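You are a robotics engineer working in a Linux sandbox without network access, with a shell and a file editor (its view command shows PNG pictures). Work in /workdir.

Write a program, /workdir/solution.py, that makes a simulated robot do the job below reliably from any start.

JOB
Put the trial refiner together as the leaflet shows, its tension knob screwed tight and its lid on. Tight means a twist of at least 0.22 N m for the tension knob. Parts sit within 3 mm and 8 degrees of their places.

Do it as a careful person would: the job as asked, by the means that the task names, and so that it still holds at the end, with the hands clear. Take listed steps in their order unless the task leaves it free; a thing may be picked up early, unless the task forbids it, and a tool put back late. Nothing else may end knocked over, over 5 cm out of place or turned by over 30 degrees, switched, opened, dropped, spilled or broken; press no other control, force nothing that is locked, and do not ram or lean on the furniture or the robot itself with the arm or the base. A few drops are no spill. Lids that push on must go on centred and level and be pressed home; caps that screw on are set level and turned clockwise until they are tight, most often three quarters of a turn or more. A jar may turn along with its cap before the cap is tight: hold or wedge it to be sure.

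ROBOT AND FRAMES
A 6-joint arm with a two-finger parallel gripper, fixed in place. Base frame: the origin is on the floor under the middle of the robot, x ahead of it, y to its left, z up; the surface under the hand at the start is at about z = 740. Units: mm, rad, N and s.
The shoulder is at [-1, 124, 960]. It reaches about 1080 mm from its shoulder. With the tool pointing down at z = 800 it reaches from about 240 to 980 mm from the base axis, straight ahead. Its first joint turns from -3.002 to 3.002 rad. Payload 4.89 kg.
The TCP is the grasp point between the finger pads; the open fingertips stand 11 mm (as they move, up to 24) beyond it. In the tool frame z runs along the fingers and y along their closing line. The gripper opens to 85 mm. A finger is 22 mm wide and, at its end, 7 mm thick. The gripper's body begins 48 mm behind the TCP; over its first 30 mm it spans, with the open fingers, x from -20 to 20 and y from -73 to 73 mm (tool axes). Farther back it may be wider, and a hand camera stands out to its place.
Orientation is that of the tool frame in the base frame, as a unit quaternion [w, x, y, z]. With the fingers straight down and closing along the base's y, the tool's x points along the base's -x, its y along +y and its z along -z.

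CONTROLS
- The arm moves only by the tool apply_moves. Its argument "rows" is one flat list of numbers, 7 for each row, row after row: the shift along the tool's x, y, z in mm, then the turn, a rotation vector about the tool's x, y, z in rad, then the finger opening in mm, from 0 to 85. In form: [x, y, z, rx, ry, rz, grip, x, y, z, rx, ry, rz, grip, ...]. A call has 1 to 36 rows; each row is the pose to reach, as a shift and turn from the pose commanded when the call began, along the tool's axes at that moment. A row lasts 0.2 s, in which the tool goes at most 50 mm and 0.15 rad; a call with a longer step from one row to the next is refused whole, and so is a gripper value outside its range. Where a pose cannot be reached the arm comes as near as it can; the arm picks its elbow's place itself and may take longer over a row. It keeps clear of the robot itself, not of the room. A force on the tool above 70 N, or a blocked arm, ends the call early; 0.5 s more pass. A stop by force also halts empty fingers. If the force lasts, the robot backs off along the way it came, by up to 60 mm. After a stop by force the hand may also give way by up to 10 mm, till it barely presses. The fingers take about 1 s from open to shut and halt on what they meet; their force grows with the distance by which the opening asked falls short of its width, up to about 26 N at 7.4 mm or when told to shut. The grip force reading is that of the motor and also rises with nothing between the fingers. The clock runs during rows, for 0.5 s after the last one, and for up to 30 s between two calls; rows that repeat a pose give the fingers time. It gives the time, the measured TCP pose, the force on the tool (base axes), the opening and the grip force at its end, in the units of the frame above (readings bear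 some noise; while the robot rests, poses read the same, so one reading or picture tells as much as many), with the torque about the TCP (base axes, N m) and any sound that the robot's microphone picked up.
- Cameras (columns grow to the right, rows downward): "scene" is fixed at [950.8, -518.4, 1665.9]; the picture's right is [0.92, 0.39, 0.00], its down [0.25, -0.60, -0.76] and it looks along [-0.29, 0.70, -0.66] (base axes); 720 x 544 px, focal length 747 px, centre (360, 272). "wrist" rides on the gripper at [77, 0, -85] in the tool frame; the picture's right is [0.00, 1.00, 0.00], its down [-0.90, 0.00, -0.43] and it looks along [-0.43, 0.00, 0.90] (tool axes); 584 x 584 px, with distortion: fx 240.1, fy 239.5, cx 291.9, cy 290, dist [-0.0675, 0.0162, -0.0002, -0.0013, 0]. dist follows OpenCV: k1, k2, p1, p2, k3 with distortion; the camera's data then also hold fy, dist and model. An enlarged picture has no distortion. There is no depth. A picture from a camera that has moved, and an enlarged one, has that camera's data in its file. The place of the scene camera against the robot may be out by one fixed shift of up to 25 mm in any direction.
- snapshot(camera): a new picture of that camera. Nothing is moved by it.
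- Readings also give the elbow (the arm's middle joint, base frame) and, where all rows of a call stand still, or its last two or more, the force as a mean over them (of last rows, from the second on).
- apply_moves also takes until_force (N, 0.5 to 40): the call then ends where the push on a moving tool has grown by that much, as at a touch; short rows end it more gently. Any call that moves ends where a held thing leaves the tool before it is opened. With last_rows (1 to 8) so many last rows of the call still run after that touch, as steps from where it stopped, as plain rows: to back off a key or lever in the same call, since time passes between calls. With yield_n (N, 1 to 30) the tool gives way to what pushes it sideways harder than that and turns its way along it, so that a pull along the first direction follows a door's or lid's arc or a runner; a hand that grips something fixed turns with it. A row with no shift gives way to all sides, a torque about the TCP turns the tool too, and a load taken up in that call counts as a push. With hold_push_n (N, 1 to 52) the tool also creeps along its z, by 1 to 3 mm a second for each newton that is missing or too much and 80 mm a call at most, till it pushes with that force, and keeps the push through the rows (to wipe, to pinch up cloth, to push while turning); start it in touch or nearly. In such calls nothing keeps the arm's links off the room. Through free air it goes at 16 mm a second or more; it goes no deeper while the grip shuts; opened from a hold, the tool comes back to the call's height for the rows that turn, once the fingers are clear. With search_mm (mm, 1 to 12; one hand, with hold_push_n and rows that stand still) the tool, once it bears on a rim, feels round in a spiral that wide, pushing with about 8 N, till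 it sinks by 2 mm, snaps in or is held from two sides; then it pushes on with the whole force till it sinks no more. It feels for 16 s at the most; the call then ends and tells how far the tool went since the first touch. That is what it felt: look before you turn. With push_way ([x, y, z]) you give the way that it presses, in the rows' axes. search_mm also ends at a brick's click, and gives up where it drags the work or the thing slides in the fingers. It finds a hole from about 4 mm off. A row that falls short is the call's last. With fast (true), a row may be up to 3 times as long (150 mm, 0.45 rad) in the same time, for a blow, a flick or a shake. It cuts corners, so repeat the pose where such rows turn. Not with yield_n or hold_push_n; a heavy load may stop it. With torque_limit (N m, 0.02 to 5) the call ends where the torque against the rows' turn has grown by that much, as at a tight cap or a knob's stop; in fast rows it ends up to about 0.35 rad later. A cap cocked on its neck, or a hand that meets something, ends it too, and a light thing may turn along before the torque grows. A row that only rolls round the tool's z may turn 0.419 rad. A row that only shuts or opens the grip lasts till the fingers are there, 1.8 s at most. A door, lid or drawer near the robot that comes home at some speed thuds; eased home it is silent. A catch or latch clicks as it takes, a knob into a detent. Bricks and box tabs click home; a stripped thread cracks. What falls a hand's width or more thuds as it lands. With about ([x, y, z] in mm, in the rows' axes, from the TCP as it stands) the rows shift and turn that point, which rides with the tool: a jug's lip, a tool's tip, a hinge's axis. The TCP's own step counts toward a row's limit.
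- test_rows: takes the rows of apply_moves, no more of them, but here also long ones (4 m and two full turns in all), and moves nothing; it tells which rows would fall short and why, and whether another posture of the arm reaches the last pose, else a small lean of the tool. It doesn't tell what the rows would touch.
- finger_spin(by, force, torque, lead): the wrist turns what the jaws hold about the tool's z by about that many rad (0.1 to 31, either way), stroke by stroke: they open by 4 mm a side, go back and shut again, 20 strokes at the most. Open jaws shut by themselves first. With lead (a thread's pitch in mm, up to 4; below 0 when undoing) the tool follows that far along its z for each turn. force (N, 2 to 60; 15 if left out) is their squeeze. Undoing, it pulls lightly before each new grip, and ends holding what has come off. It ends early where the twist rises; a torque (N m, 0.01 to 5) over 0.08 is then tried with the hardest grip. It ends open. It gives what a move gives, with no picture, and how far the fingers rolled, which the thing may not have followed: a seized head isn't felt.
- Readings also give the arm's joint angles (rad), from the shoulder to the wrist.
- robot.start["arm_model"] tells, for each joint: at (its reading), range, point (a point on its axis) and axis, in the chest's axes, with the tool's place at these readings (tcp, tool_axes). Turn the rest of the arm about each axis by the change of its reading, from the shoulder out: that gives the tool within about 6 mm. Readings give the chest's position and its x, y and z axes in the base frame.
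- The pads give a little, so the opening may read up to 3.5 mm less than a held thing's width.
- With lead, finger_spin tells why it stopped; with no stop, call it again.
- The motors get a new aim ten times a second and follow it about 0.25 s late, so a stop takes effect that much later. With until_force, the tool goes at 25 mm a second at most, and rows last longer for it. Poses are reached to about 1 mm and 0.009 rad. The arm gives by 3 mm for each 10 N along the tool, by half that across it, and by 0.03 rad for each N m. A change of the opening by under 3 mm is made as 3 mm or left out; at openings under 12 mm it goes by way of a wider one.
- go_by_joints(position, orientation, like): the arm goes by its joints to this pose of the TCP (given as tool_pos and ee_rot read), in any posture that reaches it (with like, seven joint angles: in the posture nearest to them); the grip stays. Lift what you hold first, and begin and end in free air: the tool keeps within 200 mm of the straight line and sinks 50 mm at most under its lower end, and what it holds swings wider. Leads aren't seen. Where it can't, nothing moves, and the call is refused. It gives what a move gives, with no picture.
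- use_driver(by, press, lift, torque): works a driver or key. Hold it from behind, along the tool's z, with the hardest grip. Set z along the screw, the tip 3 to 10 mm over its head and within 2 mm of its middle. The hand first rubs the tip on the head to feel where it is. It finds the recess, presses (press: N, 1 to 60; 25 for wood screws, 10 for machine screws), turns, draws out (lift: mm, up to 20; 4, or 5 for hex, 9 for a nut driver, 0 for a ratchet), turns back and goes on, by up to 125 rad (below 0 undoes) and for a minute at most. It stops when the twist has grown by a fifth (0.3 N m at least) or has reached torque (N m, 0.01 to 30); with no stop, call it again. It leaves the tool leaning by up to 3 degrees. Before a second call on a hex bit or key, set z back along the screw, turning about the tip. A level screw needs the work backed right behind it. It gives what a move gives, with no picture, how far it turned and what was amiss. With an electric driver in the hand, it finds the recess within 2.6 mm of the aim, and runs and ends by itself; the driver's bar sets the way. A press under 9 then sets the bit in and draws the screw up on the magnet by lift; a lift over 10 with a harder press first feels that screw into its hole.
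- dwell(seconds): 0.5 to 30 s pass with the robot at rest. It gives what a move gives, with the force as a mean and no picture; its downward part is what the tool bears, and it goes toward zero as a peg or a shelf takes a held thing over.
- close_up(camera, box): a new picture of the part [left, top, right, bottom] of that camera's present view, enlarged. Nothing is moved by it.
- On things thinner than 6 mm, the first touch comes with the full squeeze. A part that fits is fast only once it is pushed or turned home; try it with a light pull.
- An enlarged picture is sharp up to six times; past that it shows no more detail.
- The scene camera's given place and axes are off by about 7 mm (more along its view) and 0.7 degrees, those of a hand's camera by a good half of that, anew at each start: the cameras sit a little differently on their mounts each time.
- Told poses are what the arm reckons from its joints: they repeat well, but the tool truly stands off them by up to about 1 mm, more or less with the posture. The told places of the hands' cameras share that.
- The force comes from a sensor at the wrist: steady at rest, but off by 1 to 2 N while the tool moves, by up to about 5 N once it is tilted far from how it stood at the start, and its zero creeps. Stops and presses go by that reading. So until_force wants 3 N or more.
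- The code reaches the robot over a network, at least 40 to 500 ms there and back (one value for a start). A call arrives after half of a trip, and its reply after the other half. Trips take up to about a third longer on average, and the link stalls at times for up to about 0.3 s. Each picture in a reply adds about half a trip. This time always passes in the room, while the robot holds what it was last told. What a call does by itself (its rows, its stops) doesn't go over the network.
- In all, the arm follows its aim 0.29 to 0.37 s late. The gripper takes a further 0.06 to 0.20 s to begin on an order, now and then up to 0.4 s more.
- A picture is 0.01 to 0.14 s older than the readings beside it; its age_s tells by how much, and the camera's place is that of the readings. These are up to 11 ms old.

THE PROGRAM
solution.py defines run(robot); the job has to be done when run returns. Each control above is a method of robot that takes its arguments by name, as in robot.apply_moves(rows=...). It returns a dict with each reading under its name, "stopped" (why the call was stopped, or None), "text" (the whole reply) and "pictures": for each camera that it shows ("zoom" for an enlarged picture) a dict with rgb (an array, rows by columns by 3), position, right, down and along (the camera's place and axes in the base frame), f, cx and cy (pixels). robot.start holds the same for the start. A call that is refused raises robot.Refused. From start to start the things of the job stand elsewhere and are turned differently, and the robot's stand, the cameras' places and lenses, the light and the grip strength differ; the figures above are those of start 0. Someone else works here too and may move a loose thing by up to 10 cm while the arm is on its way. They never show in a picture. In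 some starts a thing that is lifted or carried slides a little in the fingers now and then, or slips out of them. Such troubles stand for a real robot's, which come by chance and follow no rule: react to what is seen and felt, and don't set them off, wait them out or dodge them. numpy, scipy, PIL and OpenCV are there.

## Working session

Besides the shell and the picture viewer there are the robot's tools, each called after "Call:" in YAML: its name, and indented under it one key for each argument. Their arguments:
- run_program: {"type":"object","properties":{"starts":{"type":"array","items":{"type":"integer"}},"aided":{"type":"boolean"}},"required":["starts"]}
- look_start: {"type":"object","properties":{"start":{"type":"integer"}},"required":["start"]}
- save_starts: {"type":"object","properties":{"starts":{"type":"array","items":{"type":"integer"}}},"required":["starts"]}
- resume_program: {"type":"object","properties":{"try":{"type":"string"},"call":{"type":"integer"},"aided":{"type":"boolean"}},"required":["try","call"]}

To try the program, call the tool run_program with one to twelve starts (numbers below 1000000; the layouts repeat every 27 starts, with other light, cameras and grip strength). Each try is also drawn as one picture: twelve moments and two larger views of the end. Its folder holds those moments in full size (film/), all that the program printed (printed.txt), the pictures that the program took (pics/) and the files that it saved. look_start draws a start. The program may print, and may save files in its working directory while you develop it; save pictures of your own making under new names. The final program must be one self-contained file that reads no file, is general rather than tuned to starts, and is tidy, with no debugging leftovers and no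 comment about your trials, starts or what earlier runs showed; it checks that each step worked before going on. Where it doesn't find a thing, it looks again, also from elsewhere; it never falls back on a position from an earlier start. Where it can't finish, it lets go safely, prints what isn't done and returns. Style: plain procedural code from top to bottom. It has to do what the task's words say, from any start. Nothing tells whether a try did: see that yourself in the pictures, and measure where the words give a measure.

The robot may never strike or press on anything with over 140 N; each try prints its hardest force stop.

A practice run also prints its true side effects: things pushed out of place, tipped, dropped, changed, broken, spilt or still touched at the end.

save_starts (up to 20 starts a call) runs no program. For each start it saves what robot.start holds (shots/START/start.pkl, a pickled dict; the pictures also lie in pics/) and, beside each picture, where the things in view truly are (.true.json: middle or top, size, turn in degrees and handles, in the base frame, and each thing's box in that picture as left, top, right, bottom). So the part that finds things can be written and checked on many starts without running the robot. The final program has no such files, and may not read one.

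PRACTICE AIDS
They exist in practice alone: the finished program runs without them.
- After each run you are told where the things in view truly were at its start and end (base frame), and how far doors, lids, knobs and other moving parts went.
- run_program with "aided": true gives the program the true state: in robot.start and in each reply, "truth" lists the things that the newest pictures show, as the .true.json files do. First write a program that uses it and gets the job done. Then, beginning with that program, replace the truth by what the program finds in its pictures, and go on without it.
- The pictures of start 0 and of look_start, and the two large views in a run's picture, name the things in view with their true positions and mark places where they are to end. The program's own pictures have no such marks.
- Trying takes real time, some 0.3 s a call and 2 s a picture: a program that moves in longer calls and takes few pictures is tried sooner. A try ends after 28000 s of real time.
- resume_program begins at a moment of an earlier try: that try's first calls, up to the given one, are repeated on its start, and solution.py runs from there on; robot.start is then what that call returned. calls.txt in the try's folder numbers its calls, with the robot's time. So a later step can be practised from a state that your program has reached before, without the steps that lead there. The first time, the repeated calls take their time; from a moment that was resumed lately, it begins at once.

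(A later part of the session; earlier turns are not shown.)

```bash
cd /workdir; sed -n 1,480p solution.py
```

```text
"""Put the trial refiner together: drum, seal, carrier, rollers, wipers, block, spring, collar, knob, lid.

Poses are 4 x 4 matrices in the base frame, lengths are in mm. Each part has a model of boxes and
tubes, which serves both to measure it in the hand camera's pictures and to keep the hand clear of it.
"""
from functools import lru_cache
from itertools import islice

import cv2
import numpy as np
from numpy.linalg import inv, norm
from scipy.spatial.transform import Rotation

S = {}          # the robot, its last readings and what is known of the work place


class Trouble(Exception):
    """A step that cannot be finished."""


# ---------------------------------------------------------------- poses and shapes

def shift(x=0.0, y=0.0, z=0.0):
    pose = np.eye(4)
    pose[:3, 3] = x, y, z
    return pose


def turn(x=0.0, y=0.0, z=0.0):
    pose = np.eye(4)
    pose[:3, :3] = Rotation.from_rotvec([x, y, z]).as_matrix()
    return pose


def from_row(row):
    return shift(*row[:3]) @ turn(*row[3:6])


def as_row(pose):
    return np.r_[pose[:3, 3], Rotation.from_matrix(pose[:3, :3]).as_rotvec()]


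def put(pose, points):
    return np.asarray(points, float) @ pose[:3, :3].T + pose[:3, 3]


def unit(vector):
    return vector / (norm(vector, axis=-1, keepdims=True) + 1e-12)


def heading(vector):
    return np.arctan2(vector[1], vector[0])


def angle(a, b):
    return np.arccos(np.clip(np.dot(a, b), -1, 1))


def box(x0, x1, y0, y1, z0, z1):
    return 'box', ((x0 + x1) / 2, (y0 + y1) / 2, (z0 + z1) / 2), (abs(x1 - x0) / 2, abs(y1 - y0) / 2, abs(z1 - z0) / 2)


def tube(radius, bore, z0, z1, lobes=0.0):
    return 'tube', (0, 0, (z0 + z1) / 2), (radius, bore, (z1 - z0) / 2, lobes)


def distance(shape, points):
    """Signed distance from a shape to points in its frame."""
    best = np.full(points.shape[:-1], 1e3)
    for form, centre, size in shape:
        q = points - centre
        if form == 'box':
            d = np.abs(q) - size
        else:
            r = np.hypot(q[..., 0], q[..., 1])
            outer = size[0] + (size[3] * np.cos(6 * np.arctan2(q[..., 1], q[..., 0])) if size[3] else 0)
            d = np.stack([np.maximum(r - outer, size[1] - r if size[1] else -1e3), np.abs(q[..., 2]) - size[2]], -1)
        best = np.minimum(best, norm(np.maximum(d, 0), axis=-1) + np.minimum(d.max(-1), 0))
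    return best


def edges(shape, pitch, eye=None):
    """Middles and spans of short pieces of a shape's edges, with its tubes' outlines as seen from eye."""
    lines = []
    for form, centre, size in shape:
        if form == 'box':
            for axis in range(3):
                run = np.linspace(-1, 1, max(2, int(2 * size[axis] / pitch)) + 1)
                for a, b in ((-1, -1), (-1, 1), (1, -1), (1, 1)):
                    lines.append(centre + np.roll(np.c_[run, 0 * run + a, 0 * run + b], axis, 1) * size)
            continue
        for radius, lobes in ((size[0], size[3]), (size[1], 0)):
            if radius:
                t = np.linspace(0, 2 * np.pi, max(16, int(2 * np.pi * radius / pitch)) + 1)
                r = radius + lobes * np.cos(6 * t)
                lines += [centre + np.c_[r * np.cos(t), r * np.sin(t), 0 * t + z] for z in (-size[2], size[2])]
        if eye is None:
            sides = np.arange(8) * np.pi / 4
        else:
            spread = np.arccos(min(1, size[0] / (norm(eye[:2]) + 1e-9)))
            sides = [] if size[3] else heading(eye) + np.array([spread, -spread])
        z = np.linspace(-size[2], size[2], max(2, int(2 * size[2] / pitch)) + 1)
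        lines += [centre + np.c_[0 * z + size[0] * np.cos(t), 0 * z + size[0] * np.sin(t), z] for t in sides]
    return np.vstack([(l[1:] + l[:-1]) / 2 for l in lines]), np.vstack([l[1:] - l[:-1] for l in lines])


def carrier_shape():
    shape = []
    for s in (-1, 1):
        shape += [box(-71.7, 71.7, 32.2 * s, 39 * s, -9, 9), box(-8.7, 8.7, 79.5 * s, 84 * s, -9, 9),
                  box(7.5 * s, 14.5 * s, -12, 12, -9, 9), box(-7.5, 7.5, 4.9 * s, 12 * s, -9, 9),
                  box(63.6 * s, 71.7 * s, -5.7, 5.7, -9, -3), box(14.5 * s, 26.6 * s, -5.7, 5.7, -9, -3)]
        for t in (-1, 1):
            shape += [box(2.55 * t, 8.7 * t, 39 * s, 79.5 * s, -9, 9),
                      box(63.6 * s, 71.7 * s, 5.7 * t, 32.2 * t, -9, 8),
                      box(14.5 * s, 26.6 * s, 5.7 * t, 32.2 * t, -9, 8)]
    return shape


def board_shape():
    shape = [box(-135, 135, -55, 55, -4, 4)]
    for s in (-1, 1):
        shape += [box(x + 2.6 * s, x + 7.6 * s, -22, 22, 4, 19.7) for x in (60, 110)]
        shape += [box(x - 20, x + 20, 15.8 * s, 19.8 * s, 4, 7) for x in (-90, -5)]
    return shape


# A part's frame lies in its middle, with z along its bore, its axle or (wiper) towards its head.
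# The base's frame lies in the middle of its platter, with x along the spindle's flats.
SHAPES = {
    'base': [box(-99.4, 99.4, -99.4, 99.4, -59.6, -11.4), tube(69.6, 0, -8, 0), tube(8, 0, 0, 26),
             box(-7.1, 7.1, -4.5, 4.5, 26, 44), tube(4, 0, 44, 108)],
    'drum': [tube(93, 90.8, -38, 38.3), tube(90.8, 14, -38, -28), tube(14, 8.5, -38, -16)],
    'seal': [tube(15, 8.7, -3, 3)],
    'carrier': carrier_shape(),
    'roller': [tube(29.7, 0, -16.7, 16.7), tube(9, 0, -17.3, 17.3), tube(4.9, 0, -25.7, 25.7)],
    'wiper': [box(-7, 7, -18.5, 18.5, 8, 26), box(-2, 2, -18.5, 18.5, -26, 8)],
    'block': [box(-25, 25, -12, 12, -7, 7), tube(4.6, 0, -7.05, 7.05)],
    'spring': [tube(8.6, 6.3, -12.5, 12.2)],
    'collar': [tube(13, 4.5, -4, 4)],
    'knob': [tube(17.6, 0, 3.5, 15, 1.15), tube(9, 4, -15, 3.5)],
    'lid': [tube(94, 23.5, -8, -4), tube(27, 23.5, -4, 14)],
    'board': board_shape(),
    'leaflet': [box(-210, 210, -163, 163, -3, 0)],
}


def fingertip(opening):
    """How far the fingertips stand beyond the TCP."""
    return np.sqrt(57 ** 2 - (opening / 2 - 5) ** 2) - 32.3


def hand_shape(opening):
    tip, y = fingertip(opening), opening / 2
    shape = [box(-20, 20, -24, 24, -105, -48), box(-20, 20, -43, 43, -105, -65), tube(40, 0, -290, -105),
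             box(-55, -32, -13, 13, -123, -85), box(64, 98, -13, 13, -118, -86)]
    for s in (-1, 1):
        shape += [box(-11, 11, y * s, (y + 7) * s, tip - 37.5, tip),
                  box(-7.5, 7.5, (y + 7) * s, (y + 14) * s, tip - 37.5, tip - 6.5),
                  box(-15, 15, y * s, (y + 34) * s, tip - 58, tip - 37.5),
                  box(-19, 19, min(y, 20) * s, max(68, y + 34) * s, -100, tip - 58)]
    return shape


@lru_cache(maxsize=4096)
def piece_outline(piece):
    return edges([piece], 6)[0]


def outline(shape):
    return np.vstack([piece_outline(piece) for piece in shape])


def radius(shape):
    return norm(outline(shape), axis=1).max()


def clearance(shape, pose, things):
    """Least distance, up to 30 mm, between a shape at a pose and a list of (shape, pose)."""
    least = 30.0
    for other, place in things:
        for a, b, a_in_b in ((shape, other, inv(place) @ pose), (other, shape, inv(pose) @ place)):
            points, bounds = put(a_in_b, outline(a)), outline(b)
            points = points[((points > bounds.min(0) - least) & (points < bounds.max(0) + least)).all(1)]
            least = distance(b, points).min(initial=least)
    return least

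# ---------------------------------------------------------------- the arm

DOWN = turn(y=np.pi)
SHOULDER = np.array([60.0, 0.0, 960.0])
FULL_STRETCH = 808
ROLL_LIMIT = 2.88
SWING_LIMIT = -1.86
CAMERA = shift(77, 0, -84.5) @ turn(y=-0.4449) @ turn(z=np.pi / 2)


def wrist_axes(position, along):
    """The arm's stretch, and the axes of its first two wrist joints, for a TCP and a tool direction."""
    wrist = position - 242 * along - SHOULDER
    swing = heading(wrist) - np.arcsin(min(1, 134 / norm(wrist[:2])))
    side = np.array([-np.sin(swing), np.cos(swing), 0])
    out = unit(np.cross(along, side))
    return norm(wrist - 134 * side - 100 * out), side, out


def roll_of(pose):
    out = wrist_axes(pose[:3, 3], pose[:3, 2])[2]
    return np.arctan2(np.cross(pose[:3, 0], out) @ pose[:3, 2], -pose[:3, 0] @ out)


def rolled(position, along, roll):
    """The tool pose with this position and direction in which the last joint reads roll."""
    out = wrist_axes(position, along)[2]
    pose = shift(*position)
    pose[:3, :3] = np.c_[-out, np.cross(out, along), along]
    return pose @ turn(z=roll)


def way_into_reach(position, along):
    """The direction in which a TCP has to move for the arm to reach it; zero if it does already."""
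    stretch, side, _ = wrist_axes(position, along)
    wrist = (position - 242 * along - SHOULDER) * [1, 1, 0]
    if np.arctan2(-side[0], side[1]) < SWING_LIMIT:
        return side
    return unit(wrist) * (1 if norm(wrist) < 370 else -1 if stretch > FULL_STRETCH else 0)


def reachable(pose):
    side = wrist_axes(pose[:3, 3], pose[:3, 2])[1]
    return (not way_into_reach(pose[:3, 3], pose[:3, 2]).any()
            and abs(side @ pose[:3, 2]) < 0.87 and abs(roll_of(pose)) < ROLL_LIMIT)


def within_reach(pose):
    """The pose, shifted level until the arm reaches it."""
    position, along = pose[:3, 3], pose[:3, 2]
    for _ in range(200):
        way = way_into_reach(position, along)
        if not way.any():
            break
        position = position + 3 * way
    return rolled(position, along, roll_of(pose))


def wrist_clearance(pose, things):
    """Least distance between the arm's wrist joints and the things."""
    _, side, out = wrist_axes(pose[:3, 3], pose[:3, 2])
    joints = pose[:3, 3] - np.cumsum([242 * pose[:3, 2], 100 * out, 134 * side], 0)
    return min([joints[:, 2].min() - S['table']] + [distance(shape, put(inv(place), joints)).min() for shape, place in things]) - 66


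def between(start, goal, share):
    if share == 1:
        return goal
    position = start[:3, 3] + share * (goal[:3, 3] - start[:3, 3])
    along = unit(start[:3, 2] + share * (goal[:3, 2] - start[:3, 2]))
    pose = rolled(position, along, roll_of(start) + share * (roll_of(goal) - roll_of(start)))
    return within_reach(pose) if norm((goal - start)[:2, 3]) > 20 else pose


def read(reply):
    w, x, y, z = reply['ee_rot']
    S['tool'] = shift(*S['offset'] + reply['tool_pos']) @ turn(*Rotation.from_quat([x, y, z, w]).as_rotvec())
    S['width'] = reply['grip_width']
    S['reply'] = reply
    return reply


def send(poses, **options):
    """Run one call through these tool poses. Returns why it stopped early, or None."""
    rows = [[*as_row(inv(S['aim']) @ pose), S['grip']] for pose in poses]
    reply = read(S['robot'].apply_moves(rows=[float(v) for row in rows for v in row], **options))
    way = unit(poses[-1][:3, 3] - S['aim'][:3, 3])
    error = as_row(inv(poses[-1]) @ S['tool'])
    if 'hold_push_n' in options or norm(error[3:]) > 0.02:
        S['aim'] = S['tool']
    elif reply['stopped']:
        S['aim'] = shift(*way * (way @ (S['tool'] - poses[-1])[:3, 3])) @ poses[-1]
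    else:
        S['aim'] = poses[-1] @ from_row(error * (0.25 * way.any() if norm(error[:3]) < 1.5 else 1))
    return reply['stopped']


def path(start, goal, pace):
    """The poses of the rows that lead straight from start to goal, at most pace mm apart."""
    swing = abs(roll_of(goal) - roll_of(start)) + angle(start[:3, 2], goal[:3, 2])
    count = int(max(norm((goal - start)[:3, 3]) / pace, swing / 0.14)) + 1
    while count < 400:
        poses = [between(start, goal, (k + 1) / count) for k in range(count)]
        steps = np.array([as_row(inv(a) @ b) for a, b in zip([start] + poses, poses)])
        if norm(steps[:, :3], axis=1).max() < 48 and norm(steps[:, 3:], axis=1).max() < 0.14:
            return poses, 36 if swing < 2 else 18
        count += 1 + count // 8
    raise Trouble('the arm has no way to a pose')


def move(goal, pace=45, rest=0, **options):
    """Go straight to a pose and stand there for rest rows. Returns why it stopped early, or None."""
    for _ in range(8):
        poses, most = path(S['aim'], goal, pace)
        stopped = send(poses + [goal] * rest if len(poses) + rest <= most else poses[:most], **options)
        if stopped or len(poses) + rest <= most:
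            return stopped
    return 'the arm does not get there'


def set_grip(opening):
    S['grip'] = float(np.clip(opening, 0, 85))
    return send([S['aim']] * 4)



# ---------------------------------------------------------------- measuring in pictures

def adopt(picture):
    """Add the camera's pose, corrected as far as it is known, and the hand's place to a picture."""
    pose = np.eye(4)
    pose[:3] = np.c_[picture['right'], picture['down'], picture['along'], picture['position']]
    return dict(picture, pose=pose, tone=np.sqrt(picture['rgb'].astype(np.float32) + 10), hand=[])


def pixels(picture, points):
    q = put(inv(picture['pose']), points)
    return picture['f'] * q[..., :2] / np.maximum(q[..., 2:], 1) + [picture['cx'], picture['cy']]


def on_level(picture, pixel, level):
    """Where the ray through a pixel meets a level plane."""
    ray = picture['pose'][:3, :3] @ [pixel[0] - picture['cx'], pixel[1] - picture['cy'], picture['f']]
    return picture['pose'][:3, 3] + ray * (level - picture['pose'][2, 3]) / min(ray[2], -1)


def sample(image, spots):
    flat = spots.reshape(len(spots), -1, 2).astype(np.float32)
    found = cv2.remap(image, flat, None, cv2.INTER_LINEAR, borderMode=cv2.BORDER_REPLICATE)
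    return found.reshape(spots.shape[:-1] + image.shape[2:])


def visible_edges(picture, shape, pose, screens):
    """The pieces of a shape's edges that neither it, the hand nor the screens hide."""
    eye = picture['pose'][:3, 3]
    points, spans = edges(shape, np.clip(radius(shape) / 14, 1.5, 6), put(inv(pose), eye))
    keep = np.arange(len(points))
    for other, place in [(shape, pose)] + picture['hand'] + list(screens):
        start = put(inv(place) @ pose, points[keep])
        rays = start[:, None] + unit(put(inv(place), eye) - start)[:, None] * np.geomspace(0.8, 220, 44)[:, None]
        keep = keep[distance(other, rays).min(1) > (-0.15 if other is shape else 0.3)]
    return points[keep], spans[keep]


def nearest_edges(picture, points, spans, reach):
    """For each edge piece: the picture's normal to it, the way in mm to an edge within reach, and its weight."""
    middle = pixels(picture, points)
    along = pixels(picture, points + spans) - middle
    normal = unit(along[:, ::-1] * [1, -1])
    scale = picture['f'] / np.median(put(inv(picture['pose']), points)[:, 2])
    step = max(0.5, reach * scale / 10)
    spots = (middle[:, None, None] + normal[:, None, None] * step * np.arange(-11, 12)[:, None, None]
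             + along[:, None, None] * np.linspace(-0.5, 0.5, 5)[:, None])
    tones = sample(cv2.GaussianBlur(picture['tone'], (0, 0), max(0.7, 0.7 * step)), spots).mean(2)
    slope = norm(tones[:, 2:] - tones[:, :-2], axis=2)
    peak = (slope[:, 1:-1] >= slope[:, 2:]) & (slope[:, 1:-1] >= slope[:, :-2])
    best = np.argmax(slope[:, 1:-1] * peak * np.exp(-0.5 * (np.arange(-9, 10) / 6) ** 2), 1) + 1
    before, top, after = (slope[np.arange(len(best)), best + k] for k in (-1, 0, 1))
    way = (best - 10 + np.clip(0.5 * (before - after) / (before - 2 * top + after - 1e-6), -0.5, 0.5)) * step / scale
    inside = ((middle > 4) & (middle < np.array(picture['rgb'].shape[1::-1]) - 5)).all(1)
    usable = inside & (norm(along, axis=1) > 0.25 * scale * norm(spans, axis=1))
    return normal[usable], way[usable], (np.clip(top / 0.6 - 0.15, 0, 1) * peak.any(1))[usable], points[usable]


def fit(shape, pose, pictures, spread, reaches=(4, 2, 1), screens=(), axes=np.eye(3), calibrate=False):
    """Bring a shape's edges onto those in the pictures.

    spread tells how far the pose may be off, as shifts along and turns about the given axes. With calibrate
    the hand camera's mount is corrected too. Returns the pose and the share of the edges that were found.
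    """
    stiffness = 1 / np.r_[spread, np.array([8, 8, 15, 0.02, 0.02, 0.02]) * (1 if calibrate else 1e-6)] ** 2
    moved, support = np.zeros(12), 0.0
    for level, reach in enumerate(reaches):
        if level % 2 == 0:
            outlines = [visible_edges(picture, shape, pose, screens) for picture in pictures]
        for _ in range(2):
            rows, ways, weights = [], [], []
            for picture, (points, spans) in zip(pictures, outlines):
                if len(points) < 8:
                    continue
                normal, way, weight, points = nearest_edges(picture, put(pose, points), spans @ pose[:3, :3].T, reach)
                q = put(inv(picture['pose']), points)
                push = np.c_[normal, -(normal * q[:, :2]).sum(1) / q[:, 2]]
                world = push @ picture['pose'][:3, :3].T
                rows.append(np.c_[world @ axes, np.cross(points - pose[:3, 3], world) @ axes, -push, np.cross(push, q)])
                ways.append(way)
                weights.append(weight)
            if sum(map(len, ways)) < 8:
                return pose, 0.0
            rows, ways, weights = np.vstack(rows), np.hstack(ways), np.hstack(weights)
            change = np.zeros(12)
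            for width in reach * np.array([0.6, 0.4, 0.25, 0.15, 0.15]) + 0.1:
                trust = weights / (1 + ((ways - rows @ change) / width) ** 2) / (3 * width) ** 2
                change = np.linalg.solve(rows.T * trust @ rows + np.diag(stiffness),
                                         rows.T * trust @ ways - stiffness * moved)
            moved += change
            pose = shift(*pose[:3, 3] + axes @ change[:3]) @ turn(*axes @ change[3:6]) @ shift(*-pose[:3, 3]) @ pose
            support = np.mean(weights * (np.abs(ways - rows @ change) < 0.5))
            if calibrate:
                S['mount'] = S['mount'] @ from_row(change[6:])
                for picture in pictures:
                    picture['pose'] = picture['pose'] @ from_row(change[6:])
    return pose, support


# ---------------------------------------------------------------- recognising things

def silhouette(shape, project, size):
    """A mask of the shape, whose points project gives the pixels for."""
    mask = np.zeros(size, np.uint8)
    circle = np.array([[np.cos(t), np.sin(t), 0] for t in np.arange(24) * np.pi / 12])
    corners = np.array([[x, y, z] for x in (-1, 1) for y in (-1, 1) for z in (-1, 1)])

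    def filled(points):
        outline = cv2.convexHull(np.clip(16 * project(points), -1e6, 1e6).astype(np.int32))
        return cv2.fillConvexPoly(np.zeros(size, np.uint8), outline, 1, shift=4)

    for form, centre, extent in shape:
        if form == 'box':
            mask |= filled(centre + corners * extent)
        else:
            ends = np.add(centre, [[0, 0, extent[2]], [0, 0, -extent[2]]])
            hole = filled(ends[0] + circle * extent[1]) & filled(ends[1] + circle * extent[1]) if extent[1] else 0
            mask |= filled(np.vstack([end + circle * extent[0] for end in ends])) & (1 - hole)
    return mask


def ramp(value, none, full):
    return np.clip((value - none) / (full - none), 0, 1)


def blur(image, width):
    return cv2.GaussianBlur(image.astype(np.float32), (0, 0), width)


def tints(picture):
    """Log brightness, and log red and blue against green, of each pixel."""
    tone = np.log(blur(picture['rgb'], 0.8) + 8)
    return tone[..., 1], tone[..., ::2] - tone[..., 1:2]


def wood_near(picture, centre):
    """The table's tint in a ring round the base."""
    ring = [centre + [r * np.cos(t), r * np.sin(t), 0] for r in range(130, 200, 10) for t in np.arange(0, 6.28, 0.05)]
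    found = sample(tints(picture)[1], pixels(picture, np.array(ring)))
    found = found[norm(found - WOOD, axis=1) < 0.16]
    return np.median(found, 0) if len(found) > 20 else WOOD


def materials(picture):
    """How much each pixel looks like each material, judged against the table's colour."""
    if 'looks' not in picture:
        light, tint = tints(picture)
        wood = picture['wood']
        for _ in range(3):
            table = norm(tint - wood, axis=2) < 0.05
            wood = np.median(tint[table], 0) if table.mean() > 0.03 else wood
        red, blue = np.moveaxis(tint - wood, 2, 0)
        usual = np.median(light[table] if table.any() else light)
        light = light - usual - blur((light - usual) * table, 30) / (blur(table, 30) + 0.01)
        speck = max(3, 2.2 * picture['f'] / (picture['pose'][2, 3] - S['table']))
        grain = np.sqrt(blur((light - blur(light, speck)) ** 2, speck))
        plain = ramp(blue, 0.42, 0.32) * ramp(blue, -0.3, -0.15) * ramp(red, 0.2, 0.1)
        grey = plain * ramp(blue, 0.035, 0.09)
        free = 1 - sum(silhouette(shape, lambda p: pixels(picture, put(pose, p)), light.shape)
                       for shape, pose in picture['hand'])
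        looks = {'wood': ramp(np.abs(red + blue), 0.12, 0.06) * ramp(blue, 0.08, 0.04) * ramp(blue, -0.4, -0.3),
                 'red': ramp(red, 0.3, 0.5),
                 'blue': ramp(blue, 0.25, 0.42) * ramp(red, -0.12, -0.25),
                 'brass': ramp(blue, -0.3, -0.48) * ramp(red, 0.55, 0.4),
                 'beech': ramp(blue, -0.05, -0.11) * ramp(blue, -0.45, -0.33) * ramp(red, 0.05, 0.1) * ramp(red, 0.4, 0.3),
                 'dark': plain * ramp(light, -0.45, -0.7),
                 'grey': grey,
```

Call:
run_program:
  starts: [250,251,252,253,254,255,256,257,258,259,260,261]
  aided: false

```text
start 250: the program ran to its end; ended at 1246 s after 464 calls; force stops 0; side effects: none; picture: runs/044_start250/film.png
truly, at the start (base frame, mm): trial refiner base middle [869.0, 8.0, 829.0], turned 95.0 degrees; refiner drum middle [657.0, 237.0, 778.0], turned 180.0 degrees; spindle seal middle [672.0, 396.0, 743.0], turned 56.0 degrees; stone carrier middle [656.0, -180.0, 749.0], turned 171.0 degrees; granite roller middle [1024.0, -449.0, 770.0], turned -148.0 degrees; drum wiper middle [961.0, -180.0, 746.0], turned -110.0 degrees; granite roller middle [1027.0, -332.0, 770.0], turned -84.0 degrees; drum wiper middle [587.0, -342.0, 746.0], turned 172.0 degrees; pressure block middle [658.0, -361.0, 747.0], turned -109.0 degrees; tension spring middle [759.0, 360.0, 753.0], turned 37.0 degrees; spring collar middle [815.0, -517.0, 744.0], turned -123.0 degrees; drum lid middle [893.0, 313.0, 754.0], turned 98.0 degrees; tension knob middle [642.0, 505.0, 755.0], turned -175.0 degrees
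truly, at the end (base frame, mm): trial refiner base middle [869.0, 8.0, 829.0], turned 95.0 degrees; refiner drum middle [868.0, 8.0, 848.0], turned 170.0 degrees; spindle seal middle [869.0, 7.0, 835.0], turned 29.0 degrees; stone carrier middle [869.0, 8.0, 847.0], turned 95.0 degrees; granite roller middle [865.0, 52.0, 850.0], turned 93.0 degrees; drum wiper middle [811.0, 2.0, 848.0], turned -85.0 degrees; granite roller middle [873.0, -37.0, 850.0], turned -87.0 degrees; drum wiper middle [927.0, 12.0, 848.0], turned -85.0 degrees; pressure block middle [869.0, 8.0, 862.0], turned -88.0 degrees; tension spring middle [868.0, 9.0, 882.0], turned 7.0 degrees; spring collar middle [869.0, 8.0, 899.0], turned -83.0 degrees; drum lid middle [869.0, 8.0, 894.0], turned 73.0 degrees; tension knob middle [869.0, 8.0, 918.0], turned 102.0 degrees; leaflet middle [1153.0, 3.0, 873.0], turned -97.0 degrees; draining board middle [860.0, -290.0, 752.0], turned -90.0 degrees
The refiner is put together; its knob bore a twist of 0.42 N m.

start 251: the program ran to its end; ended at 1042 s after 403 calls; force stops 0; side effects: none; picture: runs/044_start251/film.png
truly, at the start (base frame, mm): trial refiner base middle [483.0, -384.0, 829.0], turned -45.0 degrees; refiner drum middle [554.0, -119.0, 778.0], turned -130.0 degrees; spindle seal middle [619.0, 55.0, 743.0], turned 144.0 degrees; stone carrier middle [226.0, -419.0, 749.0], turned -135.0 degrees; granite roller middle [107.0, -486.0, 770.0], turned 49.0 degrees; drum wiper middle [401.0, -686.0, 746.0], turned -156.0 degrees; granite roller middle [207.0, -745.0, 770.0], turned 39.0 degrees; drum wiper middle [234.0, -613.0, 752.0], turned -9.0 degrees; pressure block middle [148.0, -595.0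, 747.0], turned -22.0 degrees; spring collar middle [76.0, -606.0, 744.0], turned 82.0 degrees; drum lid middle [689.0, -293.0, 754.0], turned 135.0 degrees; tension knob middle [894.0, -221.0, 755.0], turned 160.0 degrees; draining board middle [332.0, -601.0, 752.0], turned -135.0 degrees
truly, at the end (base frame, mm): trial refiner base middle [483.0, -384.0, 829.0], turned -45.0 degrees; refiner drum middle [483.0, -385.0, 848.0], turned -161.0 degrees; spindle seal middle [483.0, -384.0, 835.0], turned 96.0 degrees; stone carrier middle [483.0, -384.0, 847.0], turned -45.0 degrees; granite roller middle [514.0, -416.0, 850.0], turned 133.0 degrees; drum wiper middle [442.0, -424.0, 848.0], turned -46.0 degrees; granite roller middle [452.0, -352.0, 850.0], turned 133.0 degrees; drum wiper middle [524.0, -343.0, 848.0], turned -46.0 degrees; pressure block middle [483.0, -385.0, 863.0], turned -46.0 degrees; tension spring middle [483.0, -385.0, 882.0], turned -163.0 degrees; spring collar middle [483.0, -385.0, 899.0], turned 142.0 degrees; drum lid middle [484.0, -384.0, 894.0], turned 104.0 degrees; tension knob middle [483.0, -384.0, 918.0], turned 52.0 degrees; leaflet middle [705.0, -628.0, 873.0], turned -142.0 degrees; draining board middle [332.0, -601.0, 752.0], turned -135.0 degrees
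The refiner is put together; its knob bore a twist of 0.46 N m.

start 252: the program ran to its end; ended at 1152 s after 434 calls; force stops 0; side effects: none; picture: runs/044_start252/film.png
truly, at the start (base frame, mm): trial refiner base middle [516.0, 526.0, 829.0], turned -39.0 degrees; refiner drum middle [305.0, 628.0, 778.0], turned -134.0 degrees; spindle seal middle [277.0, 463.0, 743.0], turned 145.0 degrees; stone carrier middle [573.0, 241.0, 749.0], turned -109.0 degrees; granite roller middle [678.0, 609.0, 770.0], turned -158.0 degrees; drum wiper middle [838.0, 444.0, 746.0], turned -137.0 degrees; granite roller middle [767.0, 31.0, 770.0], turned 149.0 degrees; drum wiper middle [750.0, 534.0, 746.0], turned 153.0 degrees; pressure block middle [792.0, 143.0, 747.0], turned 2.0 degrees; tension spring middle [476.0, 698.0, 753.0], turned -11.0 degrees; spring collar middle [658.0, 367.0, 744.0], turned -40.0 degrees; drum lid middle [495.0, 881.0, 754.0], turned 57.0 degrees; tension knob middle [306.0, 909.0, 755.0], turned 12.0 degrees; draining board middle [778.0, 368.0, 752.0], turned -45.0 degrees
truly, at the end (base frame, mm): trial refiner base middle [516.0, 526.0, 829.0], turned -39.0 degrees; refiner drum middle [516.0, 525.0, 848.0], turned -142.0 degrees; spindle seal middle [516.0, 526.0, 835.0], turned 143.0 degrees; stone carrier middle [517.0, 526.0, 847.0], turned 141.0 degrees; granite roller middle [551.0, 497.0, 850.0], turned -39.0 degrees; drum wiper middle [553.0, 571.0, 848.0], turned 142.0 degrees; granite roller middle [482.0, 554.0, 850.0], turned 140.0 degrees; drum wiper middle [480.0, 481.0, 848.0], turned 140.0 degrees; pressure block middle [517.0, 526.0, 863.0], turned -39.0 degrees; tension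 spring middle [515.0, 526.0, 882.0], turned 41.0 degrees; spring collar middle [516.0, 525.0, 899.0], turned -19.0 degrees; drum lid middle [516.0, 526.0, 894.0], turned 49.0 degrees; tension knob middle [516.0, 526.0, 918.0], turned -57.0 degrees; leaflet middle [831.0, 702.0, 873.0], turned -47.0 degrees; draining board middle [778.0, 368.0, 752.0], turned -45.0 degrees
The refiner is put together; its knob bore a twist of 0.44 N m.

start 253: the program ran to its end; ended at 1205 s after 392 calls; force stops 0; side effects: none; picture: runs/044_start253/film.png
truly, at the start (base frame, mm): trial refiner base middle [407.0, 464.0, 829.0], turned -44.0 degrees; refiner drum middle [212.0, 613.0, 778.0], turned 43.0 degrees; spindle seal middle [11.0, 598.0, 743.0], turned -2.0 degrees; stone carrier middle [549.0, 233.0, 749.0], turned -46.0 degrees; granite roller middle [834.0, 355.0, 770.0], turned 130.0 degrees; drum wiper middle [834.0, 236.0, 746.0], turned -114.0 degrees; granite roller middle [612.0, 525.0, 770.0], turned -98.0 degrees; drum wiper middle [763.0, 106.0, 746.0], turned -12.0 degrees; pressure block middle [558.0, 63.0, 747.0], turned -65.0 degrees; tension spring middle [39.0, 754.0, 753.0], turned -51.0 degrees; spring collar middle [621.0, 140.0, 744.0], turned -24.0 degrees; drum lid middle [301.0, 840.0, 754.0], turned 124.0 degrees; tension knob middle [497.0, 677.0, 755.0], turned -44.0 degrees
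truly, at the end (base frame, mm): trial refiner base middle [407.0, 464.0, 829.0], turned -44.0 degrees; refiner drum middle [406.0, 464.0, 848.0], turned 14.0 degrees; spindle seal middle [407.0, 465.0, 835.0], turned -24.0 degrees; stone carrier middle [407.0, 464.0, 847.0], turned -44.0 degrees; granite roller middle [374.0, 496.0, 850.0], turned 134.0 degrees; drum wiper middle [366.0, 424.0, 848.0], turned -44.0 degrees; granite roller middle [439.0, 433.0, 850.0], turned 134.0 degrees; drum wiper middle [449.0, 507.0, 848.0], turned -44.0 degrees; pressure block middle [407.0, 465.0, 863.0], turned -44.0 degrees; tension spring middle [407.0, 464.0, 882.0], turned -78.0 degrees; spring collar middle [407.0, 464.0, 899.0], turned 25.0 degrees; drum lid middle [406.0, 464.0, 894.0], turned 110.0 degrees; tension knob middle [407.0, 464.0, 918.0], turned -122.0 degrees; draining board middle [672.0, 332.0, 752.0], turned -45.0 degrees; leaflet middle [734.0, 661.0, 873.0], turned -44.0 degrees
The refiner is put together; its knob bore a twist of 0.42 N m.

start 254: the program ran to its end; ended at 1133 s after 415 calls; force stops 0; side effects: none; picture: runs/044_start254/film.png
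truly, at the start (base frame, mm): trial refiner base middle [328.0, -481.0, 829.0], turned 45.0 degrees; refiner drum middle [516.0, -298.0, 778.0], turned -148.0 degrees; spindle seal middle [807.0, -265.0, 743.0], turned 141.0 degrees; stone carrier middle [178.0, -630.0, 749.0], turned 143.0 degrees; granite roller middle [305.0, -701.0, 778.0], turned -157.0 degrees; drum wiper middle [387.0, -940.0, 746.0], turned 75.0 degrees; granite roller middle [471.0, -680.0, 770.0], turned 145.0 degrees; drum wiper middle [87.0, -804.0, 746.0], turned -33.0 degrees; pressure block middle [24.0, -684.0, 747.0], turned -133.0 degrees; tension spring middle [595.0, -162.0, 753.0], turned 2.0 degrees; spring collar middle [81.0, -718.0, 744.0], turned -42.0 degrees; drum lid middle [661.0, -476.0, 754.0], turned -137.0 degrees; tension knob middle [679.0, -226.0, 755.0], turned -154.0 degrees
truly, at the end (base frame, mm): trial refiner base middle [328.0, -481.0, 829.0], turned 45.0 degrees; refiner drum middle [328.0, -481.0, 848.0], turned -177.0 degrees; spindle seal middle [328.0, -481.0, 835.0], turned 94.0 degrees; stone carrier middle [328.0, -482.0, 847.0], turned 44.0 degrees; granite roller middle [296.0, -514.0, 850.0], turned -137.0 degrees; drum wiper middle [287.0, -439.0, 848.0], turned 44.0 degrees; granite roller middle [361.0, -450.0, 850.0], turned 43.0 degrees; drum wiper middle [370.0, -525.0, 848.0], turned -136.0 degrees; pressure block middle [328.0, -482.0, 862.0], turned -139.0 degrees; tension spring middle [328.0, -480.0, 882.0], turned -48.0 degrees; spring collar middle [328.0, -481.0, 899.0], turned -12.0 degrees; drum lid middle [328.0, -481.0, 894.0], turned -167.0 degrees; tension knob middle [328.0, -481.0, 918.0], turned 49.0 degrees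; draining board middle [271.0, -790.0, 752.0], turned -136.0 degrees
The block: it is not where it was measured.
The refiner is put together; its knob bore a twist of 0.43 N m.

start 255: the program ran to its end; ended at 1247 s after 430 calls; force stops 0; side effects: none; picture: runs/044_start255/film.png
truly, at the start (base frame, mm): trial refiner base middle [589.0, 490.0, 829.0], turned -54.0 degrees; refiner drum middle [362.0, 597.0, 778.0], turned -42.0 degrees; spindle seal middle [225.0, 859.0, 743.0], turned -26.0 degrees; stone carrier middle [671.0, 262.0, 749.0], turned -32.0 degrees; granite roller middle [846.0, 511.0, 770.0], turned 39.0 degrees; drum wiper middle [861.0, 292.0, 754.0], turned 150.0 degrees; granite roller middle [884.0, 177.0, 770.0], turned -155.0 degrees; drum wiper middle [895.0, 401.0, 754.0], turned -64.0 degrees; pressure block middle [790.0, 161.0, 747.0], turned 87.0 degrees; tension spring middle [369.0, 814.0, 753.0], turned 91.0 degrees; spring collar middle [838.0, 218.0, 744.0], turned 154.0 degrees; drum lid middle [529.0, 766.0, 754.0], turned -36.0 degrees; tension knob middle [267.0, 715.0, 755.0], turned 142.0 degrees
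truly, at the end (base frame, mm): trial refiner base middle [589.0, 490.0, 829.0], turned -54.0 degrees; refiner drum middle [588.0, 489.0, 848.0], turned -65.0 degrees; spindle seal middle [589.0, 490.0, 835.0], turned -69.0 degrees; stone carrier middle [589.0, 490.0, 847.0], turned -54.0 degrees; granite roller middle [562.0, 527.0, 850.0], turned -56.0 degrees; drum wiper middle [638.0, 524.0, 848.0], turned -54.0 degrees; granite roller middle [615.0, 454.0, 850.0], turned 124.0 degrees; drum wiper middle [542.0, 456.0, 848.0], turned -55.0 degrees; pressure block middle [589.0, 490.0, 863.0], turned -54.0 degrees; tension spring middle [590.0, 489.0, 882.0], turned 63.0 degrees; spring collar middle [589.0, 489.0, 899.0], turned -169.0 degrees; drum lid middle [587.0, 489.0, 894.0], turned -43.0 degrees; tension knob middle [589.0, 490.0, 918.0], turned 45.0 degrees; draining board middle [849.0, 368.0, 752.0], turned -45.0 degrees; leaflet middle [932.0, 683.0, 873.0], turned -43.0 degrees
The block: it is not where it was measured.
The refiner is put together; its knob bore a twist of 0.46 N m.

start 256: the program ran to its end; ended at 1309 s after 491 calls; force stops 0; side effects: none; picture: runs/044_start256/film.png
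truly, at the start (base frame, mm): trial refiner base middle [606.0, 524.0, 829.0], turned -48.0 degrees; refiner drum middle [340.0, 570.0, 778.0], turned -49.0 degrees; spindle seal middle [469.0, 421.0, 743.0], turned -102.0 degrees; stone carrier middle [709.0, 158.0, 749.0], turned -74.0 degrees; granite roller middle [789.0, 403.0, 778.0], turned -151.0 degrees; drum wiper middle [518.0, 353.0, 746.0], turned -97.0 degrees; granite roller middle [932.0, 380.0, 770.0], turned 97.0 degrees; drum wiper middle [685.0, 377.0, 754.0], turned -68.0 degrees; pressure block middle [992.0, 283.0, 747.0], turned 135.0 degrees; tension spring middle [348.0, 753.0, 753.0], turned -62.0 degrees; spring collar middle [827.0, 52.0, 744.0], turned 139.0 degrees; drum lid middle [484.0, 718.0, 754.0], turned -45.0 degrees; tension knob middle [153.0, 771.0, 755.0], turned 67.0 degrees
truly, at the end (base frame, mm): trial refiner base middle [606.0, 524.0, 829.0], turned -48.0 degrees; refiner drum middle [606.0, 523.0, 848.0], turned -68.0 degrees; spindle seal middle [607.0, 524.0, 835.0], turned -103.0 degrees; stone carrier middle [606.0, 524.0, 847.0], turned -48.0 degrees; granite roller middle [575.0, 558.0, 850.0], turned 131.0 degrees; drum wiper middle [562.0, 486.0, 848.0], turned -49.0 degrees; granite roller middle [635.0, 491.0, 850.0], turned -49.0 degrees; drum wiper middle [649.0, 563.0, 848.0], turned -49.0 degrees; pressure block middle [606.0, 524.0, 863.0], turned 132.0 degrees; tension spring middle [606.0, 523.0, 882.0], turned -96.0 degrees; spring collar middle [606.0, 524.0, 899.0], turned 164.0 degrees; drum lid middle [607.0, 523.0, 894.0], turned -73.0 degrees; tension knob middle [606.0, 524.0, 918.0], turned -8.0 degrees; leaflet middle [826.0,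 739.0, 873.0], turned -38.0 degrees; draining board middle [802.0, 328.0, 752.0], turned -44.0 degrees
The roller: it has slipped out of the fingers.
The wiper: it has slipped out of the fingers.
The refiner is put together; its knob bore a twist of 0.43 N m.

start 257: the program ran to its end; ended at 1205 s after 422 calls; force stops 0; side effects: none; picture: runs/044_start257/film.png
truly, at the start (base frame, mm): trial refiner base middle [449.0, 484.0, 829.0], turned 38.0 degrees; refiner drum middle [199.0, 598.0, 778.0], turned -39.0 degrees; spindle seal middle [32.0, 753.0, 743.0], turned 144.0 degrees; stone carrier middle [545.0, 258.0, 749.0], turned -51.0 degrees; granite roller middle [596.0, 119.0, 770.0], turned -143.0 degrees; drum wiper middle [900.0, 245.0, 746.0], turned -132.0 degrees; granite roller middle [751.0, 234.0, 766.0], turned -135.0 degrees; drum wiper middle [722.0, 56.0, 746.0], turned 72.0 degrees; pressure block middle [698.0, 185.0, 747.0], turned -59.0 degrees; tension spring middle [248.0, 823.0, 753.0], turned -173.0 degrees; spring collar middle [757.0, 111.0, 744.0], turned 137.0 degrees; drum lid middle [376.0, 745.0, 754.0], turned -40.0 degrees; tension knob middle [273.0, 892.0, 755.0], turned -177.0 degrees; draining board middle [743.0, 380.0, 752.0], turned -40.0 degrees
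truly, at the end (base frame, mm): trial refiner base middle [449.0, 484.0, 829.0], turned 38.0 degrees; refiner drum middle [448.0, 484.0, 848.0], turned -60.0 degrees; spindle seal middle [449.0, 484.0, 835.0], turned 105.0 degrees; stone carrier middle [449.0, 484.0, 847.0], turned 38.0 degrees; granite roller middle [485.0, 511.0, 850.0], turned -144.0 degrees; drum wiper middle [414.0, 529.0, 848.0], turned 38.0 degrees; granite roller middle [414.0, 456.0, 850.0], turned 36.0 degrees; drum wiper middle [486.0, 436.0, 848.0], turned 38.0 degrees; pressure block middle [449.0, 484.0, 863.0], turned 38.0 degrees; tension spring middle [448.0, 483.0, 882.0], turned 149.0 degrees; spring collar middle [448.0, 484.0, 899.0], turned 173.0 degrees; drum lid middle [449.0, 483.0, 894.0], turned -62.0 degrees; tension knob middle [449.0, 484.0, 918.0], turned 138.0 degrees; leaflet middle [735.0, 711.0, 873.0], turned -47.0 degrees; draining board middle [743.0, 380.0, 752.0], turned -40.0 degrees
The drum: it is not where it was measured.
The refiner is put together; its knob bore a twist of 0.44 N m.

start 258: the program ran to its end; ended at 1120 s after 400 calls; force stops 0; side effects: none; picture: runs/044_start258/film.png
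truly, at the start (base frame, mm): trial refiner base middle [643.0, 468.0, 829.0], turned 133.0 degrees; refiner drum middle [371.0, 561.0, 778.0], turned -143.0 degrees; spindle seal middle [396.0, 838.0, 743.0], turned 51.0 degrees; stone carrier middle [701.0, 231.0, 749.0], turned -47.0 degrees; granite roller middle [919.0, 453.0, 770.0], turned 171.0 degrees; drum wiper middle [972.0, 135.0, 746.0], turned 123.0 degrees; granite roller middle [786.0, 110.0, 770.0], turned 54.0 degrees; drum wiper middle [999.0, 367.0, 746.0], turned -167.0 degrees; pressure block middle [892.0, 156.0, 747.0], turned -168.0 degrees; tension spring middle [259.0, 640.0, 753.0], turned -37.0 degrees; spring collar middle [875.0, 22.0, 744.0], turned 37.0 degrees; drum lid middle [565.0, 708.0, 754.0], turned -45.0 degrees; tension knob middle [298.0, 768.0, 755.0], turned 23.0 degrees
truly, at the end (base frame, mm): trial refiner base middle [643.0, 468.0, 829.0], turned 133.0 degrees; refiner drum middle [643.0, 468.0, 848.0], turned -174.0 degrees; spindle seal middle [644.0, 469.0, 835.0], turned 16.0 degrees; stone carrier middle [643.0, 469.0, 847.0], turned -47.0 degrees; granite roller middle [612.0, 502.0, 850.0], turned 131.0 degrees; drum wiper middle [686.0, 508.0, 848.0], turned -47.0 degrees; granite roller middle [675.0, 436.0, 850.0], turned -49.0 degrees; drum wiper middle [600.0, 429.0, 848.0], turned 133.0 degrees; pressure block middle [643.0, 469.0, 862.0], turned 131.0 degrees; tension spring middle [643.0, 468.0, 882.0], turned -74.0 degrees; spring collar middle [643.0, 469.0, 899.0], turned 75.0 degrees; drum lid middle [643.0, 468.0, 894.0], turned -62.0 degrees; tension knob middle [643.0, 468.0, 918.0], turned -101.0 degrees; leaflet middle [881.0, 693.0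, 873.0], turned -47.0 degrees; draining board middle [884.0, 332.0, 752.0], turned -45.0 degrees
The refiner is put together; its knob bore a twist of 0.42 N m.

start 259: the program ran to its end; ended at 1294 s after 417 calls; force stops 0; side effects: none; picture: runs/044_start259/film.png
truly, at the start (base frame, mm): trial refiner base middle [415.0, -508.0, 829.0], turned -128.0 degrees; refiner drum middle [491.0, -258.0, 778.0], turned -135.0 degrees; spindle seal middle [704.0, -129.0, 743.0], turned -98.0 degrees; stone carrier middle [164.0, -572.0, 749.0], turned 36.0 degrees; granite roller middle [296.0, -363.0, 770.0], turned -70.0 degrees; drum wiper middle [160.0, -725.0, 746.0], turned -137.0 degrees; granite roller middle [445.0, -713.0, 770.0], turned -91.0 degrees; drum wiper middle [-34.0, -749.0, 746.0], turned -143.0 degrees; pressure block middle [73.0, -745.0, 747.0], turned -166.0 degrees; tension spring middle [589.0, -121.0, 753.0], turned -52.0 degrees; spring collar middle [17.0, -625.0, 744.0], turned 86.0 degrees; drum lid middle [665.0, -379.0, 754.0], turned -133.0 degrees; tension knob middle [770.0, -271.0, 755.0], turned 62.0 degrees; draining board middle [262.0, -742.0, 752.0], turned -135.0 degrees
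truly, at the end (base frame, mm): trial refiner base middle [415.0, -508.0, 829.0], turned -128.0 degrees; refiner drum middle [416.0, -508.0, 848.0], turned -142.0 degrees; spindle seal middle [416.0, -508.0, 835.0], turned -134.0 degrees; stone carrier middle [416.0, -507.0, 847.0], turned 52.0 degrees; granite roller middle [388.0, -542.0, 850.0], turned -129.0 degrees; drum wiper middle [370.0, -472.0, 848.0], turned -127.0 degrees; granite roller middle [443.0, -472.0, 850.0], turned -130.0 degrees; drum wiper middle [462.0, -544.0, 848.0], turned -127.0 degrees; pressure block middle [415.0, -508.0, 863.0], turned -129.0 degrees; tension spring middle [415.0, -508.0, 882.0], turned -92.0 degrees; spring collar middle [415.0, -508.0, 899.0], turned 122.0 degrees; drum lid middle [416.0, -508.0, 894.0], turned -156.0 degrees; tension knob middle [415.0, -508.0, 918.0], turned 36.0 degrees; leaflet middle [608.0, -796.0, 873.0], turned -129.0 degrees; draining board middle [262.0, -742.0, 752.0], turned -135.0 degrees
The drum: it is not where it was measured.
The refiner is put together; its knob bore a twist of 0.46 N m.

start 260: the program ran to its end; ended at 1193 s after 414 calls; force stops 0; side effects: none; picture: runs/044_start260/film.png
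truly, at the start (base frame, mm): trial refiner base middle [518.0, -601.0, 829.0], turned -139.0 degrees; refiner drum middle [562.0, -331.0, 778.0], turned -134.0 degrees; spindle seal middle [840.0, -322.0, 743.0], turned -79.0 degrees; stone carrier middle [271.0, -633.0, 749.0], turned 44.0 degrees; granite roller middle [198.0, -782.0, 770.0], turned -74.0 degrees; drum wiper middle [440.0, -824.0, 746.0], turned -50.0 degrees; granite roller middle [381.0, -491.0, 770.0], turned -176.0 degrees; drum wiper middle [347.0, -891.0, 752.0], turned 135.0 degrees; pressure block middle [155.0, -900.0, 747.0], turned -152.0 degrees; tension spring middle [625.0, -170.0, 753.0], turned -14.0 degrees; spring collar middle [82.0, -657.0, 744.0], turned -142.0 degrees; drum lid middle [746.0, -467.0, 754.0], turned -129.0 degrees
truly, at the end (base frame, mm): trial refiner base middle [518.0, -601.0, 829.0], turned -139.0 degrees; refiner drum middle [518.0, -601.0, 848.0], turned -139.0 degrees; spindle seal middle [519.0, -601.0, 835.0], turned -111.0 degrees; stone carrier middle [518.0, -601.0, 847.0], turned 41.0 degrees; granite roller middle [553.0, -571.0, 850.0], turned -141.0 degrees; drum wiper middle [557.0, -645.0, 848.0], turned -140.0 degrees; granite roller middle [483.0, -630.0, 850.0], turned 40.0 degrees; drum wiper middle [480.0, -557.0, 848.0], turned -140.0 degrees; pressure block middle [519.0, -601.0, 863.0], turned -140.0 degrees; tension spring middle [519.0, -601.0, 882.0], turned -47.0 degrees; spring collar middle [519.0, -601.0, 899.0], turned -102.0 degrees; drum lid middle [518.0, -601.0, 894.0], turned -148.0 degrees; tension knob middle [518.0, -601.0, 918.0], turned -102.0 degrees; leaflet middle [665.0, -864.0, 873.0], turned -141.0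 degrees; draining board middle [332.0, -813.0, 752.0], turned -135.0 degrees
The refiner is put together; its knob bore a twist of 0.48 N m.

start 261: the program ran to its end; ended at 1201 s after 406 calls; force stops 0; side effects: none; picture: runs/044_start261/film.png
truly, at the start (base frame, mm): trial refiner base middle [675.0, 91.0, 829.0], turned -93.0 degrees; refiner drum middle [567.0, 315.0, 778.0], turned -83.0 degrees; spindle seal middle [534.0, 571.0, 743.0], turned 134.0 degrees; stone carrier middle [528.0, -160.0, 749.0], turned -135.0 degrees; granite roller middle [864.0, -151.0, 770.0], turned 113.0 degrees; drum wiper middle [644.0, -328.0, 746.0], turned -163.0 degrees; granite roller middle [846.0, 31.0, 770.0], turned 132.0 degrees; drum wiper middle [720.0, -406.0, 746.0], turned 41.0 degrees; pressure block middle [511.0, -394.0, 747.0], turned -43.0 degrees; spring collar middle [648.0, -405.0, 744.0], turned 64.0 degrees; drum lid middle [855.0, 338.0, 754.0], turned -92.0 degrees; tension knob middle [890.0, 478.0, 755.0], turned 16.0 degrees
truly, at the end (base frame, mm): trial refiner base middle [675.0, 91.0, 829.0], turned -93.0 degrees; refiner drum middle [675.0, 90.0, 848.0], turned -100.0 degrees; spindle seal middle [675.0, 90.0, 835.0], turned 86.0 degrees; stone carrier middle [674.0, 91.0, 847.0], turned 87.0 degrees; granite roller middle [676.0, 136.0, 850.0], turned -94.0 degrees; drum wiper middle [617.0, 94.0, 848.0], turned -92.0 degrees; granite roller middle [671.0, 47.0, 850.0], turned 87.0 degrees; drum wiper middle [734.0, 87.0, 848.0], turned -94.0 degrees; pressure block middle [674.0, 90.0, 863.0], turned -94.0 degrees; tension spring middle [674.0, 90.0, 883.0], turned -24.0 degrees; spring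 collar middle [674.0, 91.0, 900.0], turned 110.0 degrees; drum lid middle [674.0, 90.0, 894.0], turned -121.0 degrees; tension knob middle [675.0, 91.0, 919.0], turned 36.0 degrees; draining board middle [760.0, -190.0, 752.0], turned -90.0 degrees; leaflet middle [1044.0, 3.0, 873.0], turned -91.0 degrees
The refiner is put together; its knob bore a twist of 0.43 N m.
```

```bash
cd /workdir; diff solution.py dev/core_v9.py && echo same; ls runs/044_start256; echo; for s in 250 251 252 253 254 255 256 257 258 259 260 261; do echo "== $s"; cat runs/044_start$s/printed.txt; done; tail -5 runs/044_start256/calls.txt
```

```text
same
calls.txt
film
film.png
pics
printed.txt
solution.py

== 250
The refiner is put together; its knob bore a twist of 0.42 N m.
== 251
The refiner is put together; its knob bore a twist of 0.46 N m.
== 252
The refiner is put together; its knob bore a twist of 0.44 N m.
== 253
The refiner is put together; its knob bore a twist of 0.42 N m.
== 254
The block: it is not where it was measured.
The refiner is put together; its knob bore a twist of 0.43 N m.
== 255
The block: it is not where it was measured.
The refiner is put together; its knob bore a twist of 0.46 N m.
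== 256
The roller: it has slipped out of the fingers.
The wiper: it has slipped out of the fingers.
The refiner is put together; its knob bore a twist of 0.43 N m.
== 257
The drum: it is not where it was measured.
The refiner is put together; its knob bore a twist of 0.44 N m.
== 258
The refiner is put together; its knob bore a twist of 0.42 N m.
== 259
The drum: it is not where it was measured.
The refiner is put together; its knob bore a twist of 0.46 N m.
== 260
The refiner is put together; its knob bore a twist of 0.48 N m.
== 261
The refiner is put together; its knob bore a twist of 0.43 N m.
487 1303.0 s apply_moves
488 1305.0 s apply_moves
489 1305.0 s close_up
490 1309.3 s apply_moves
491 1309.4 s close_up
```

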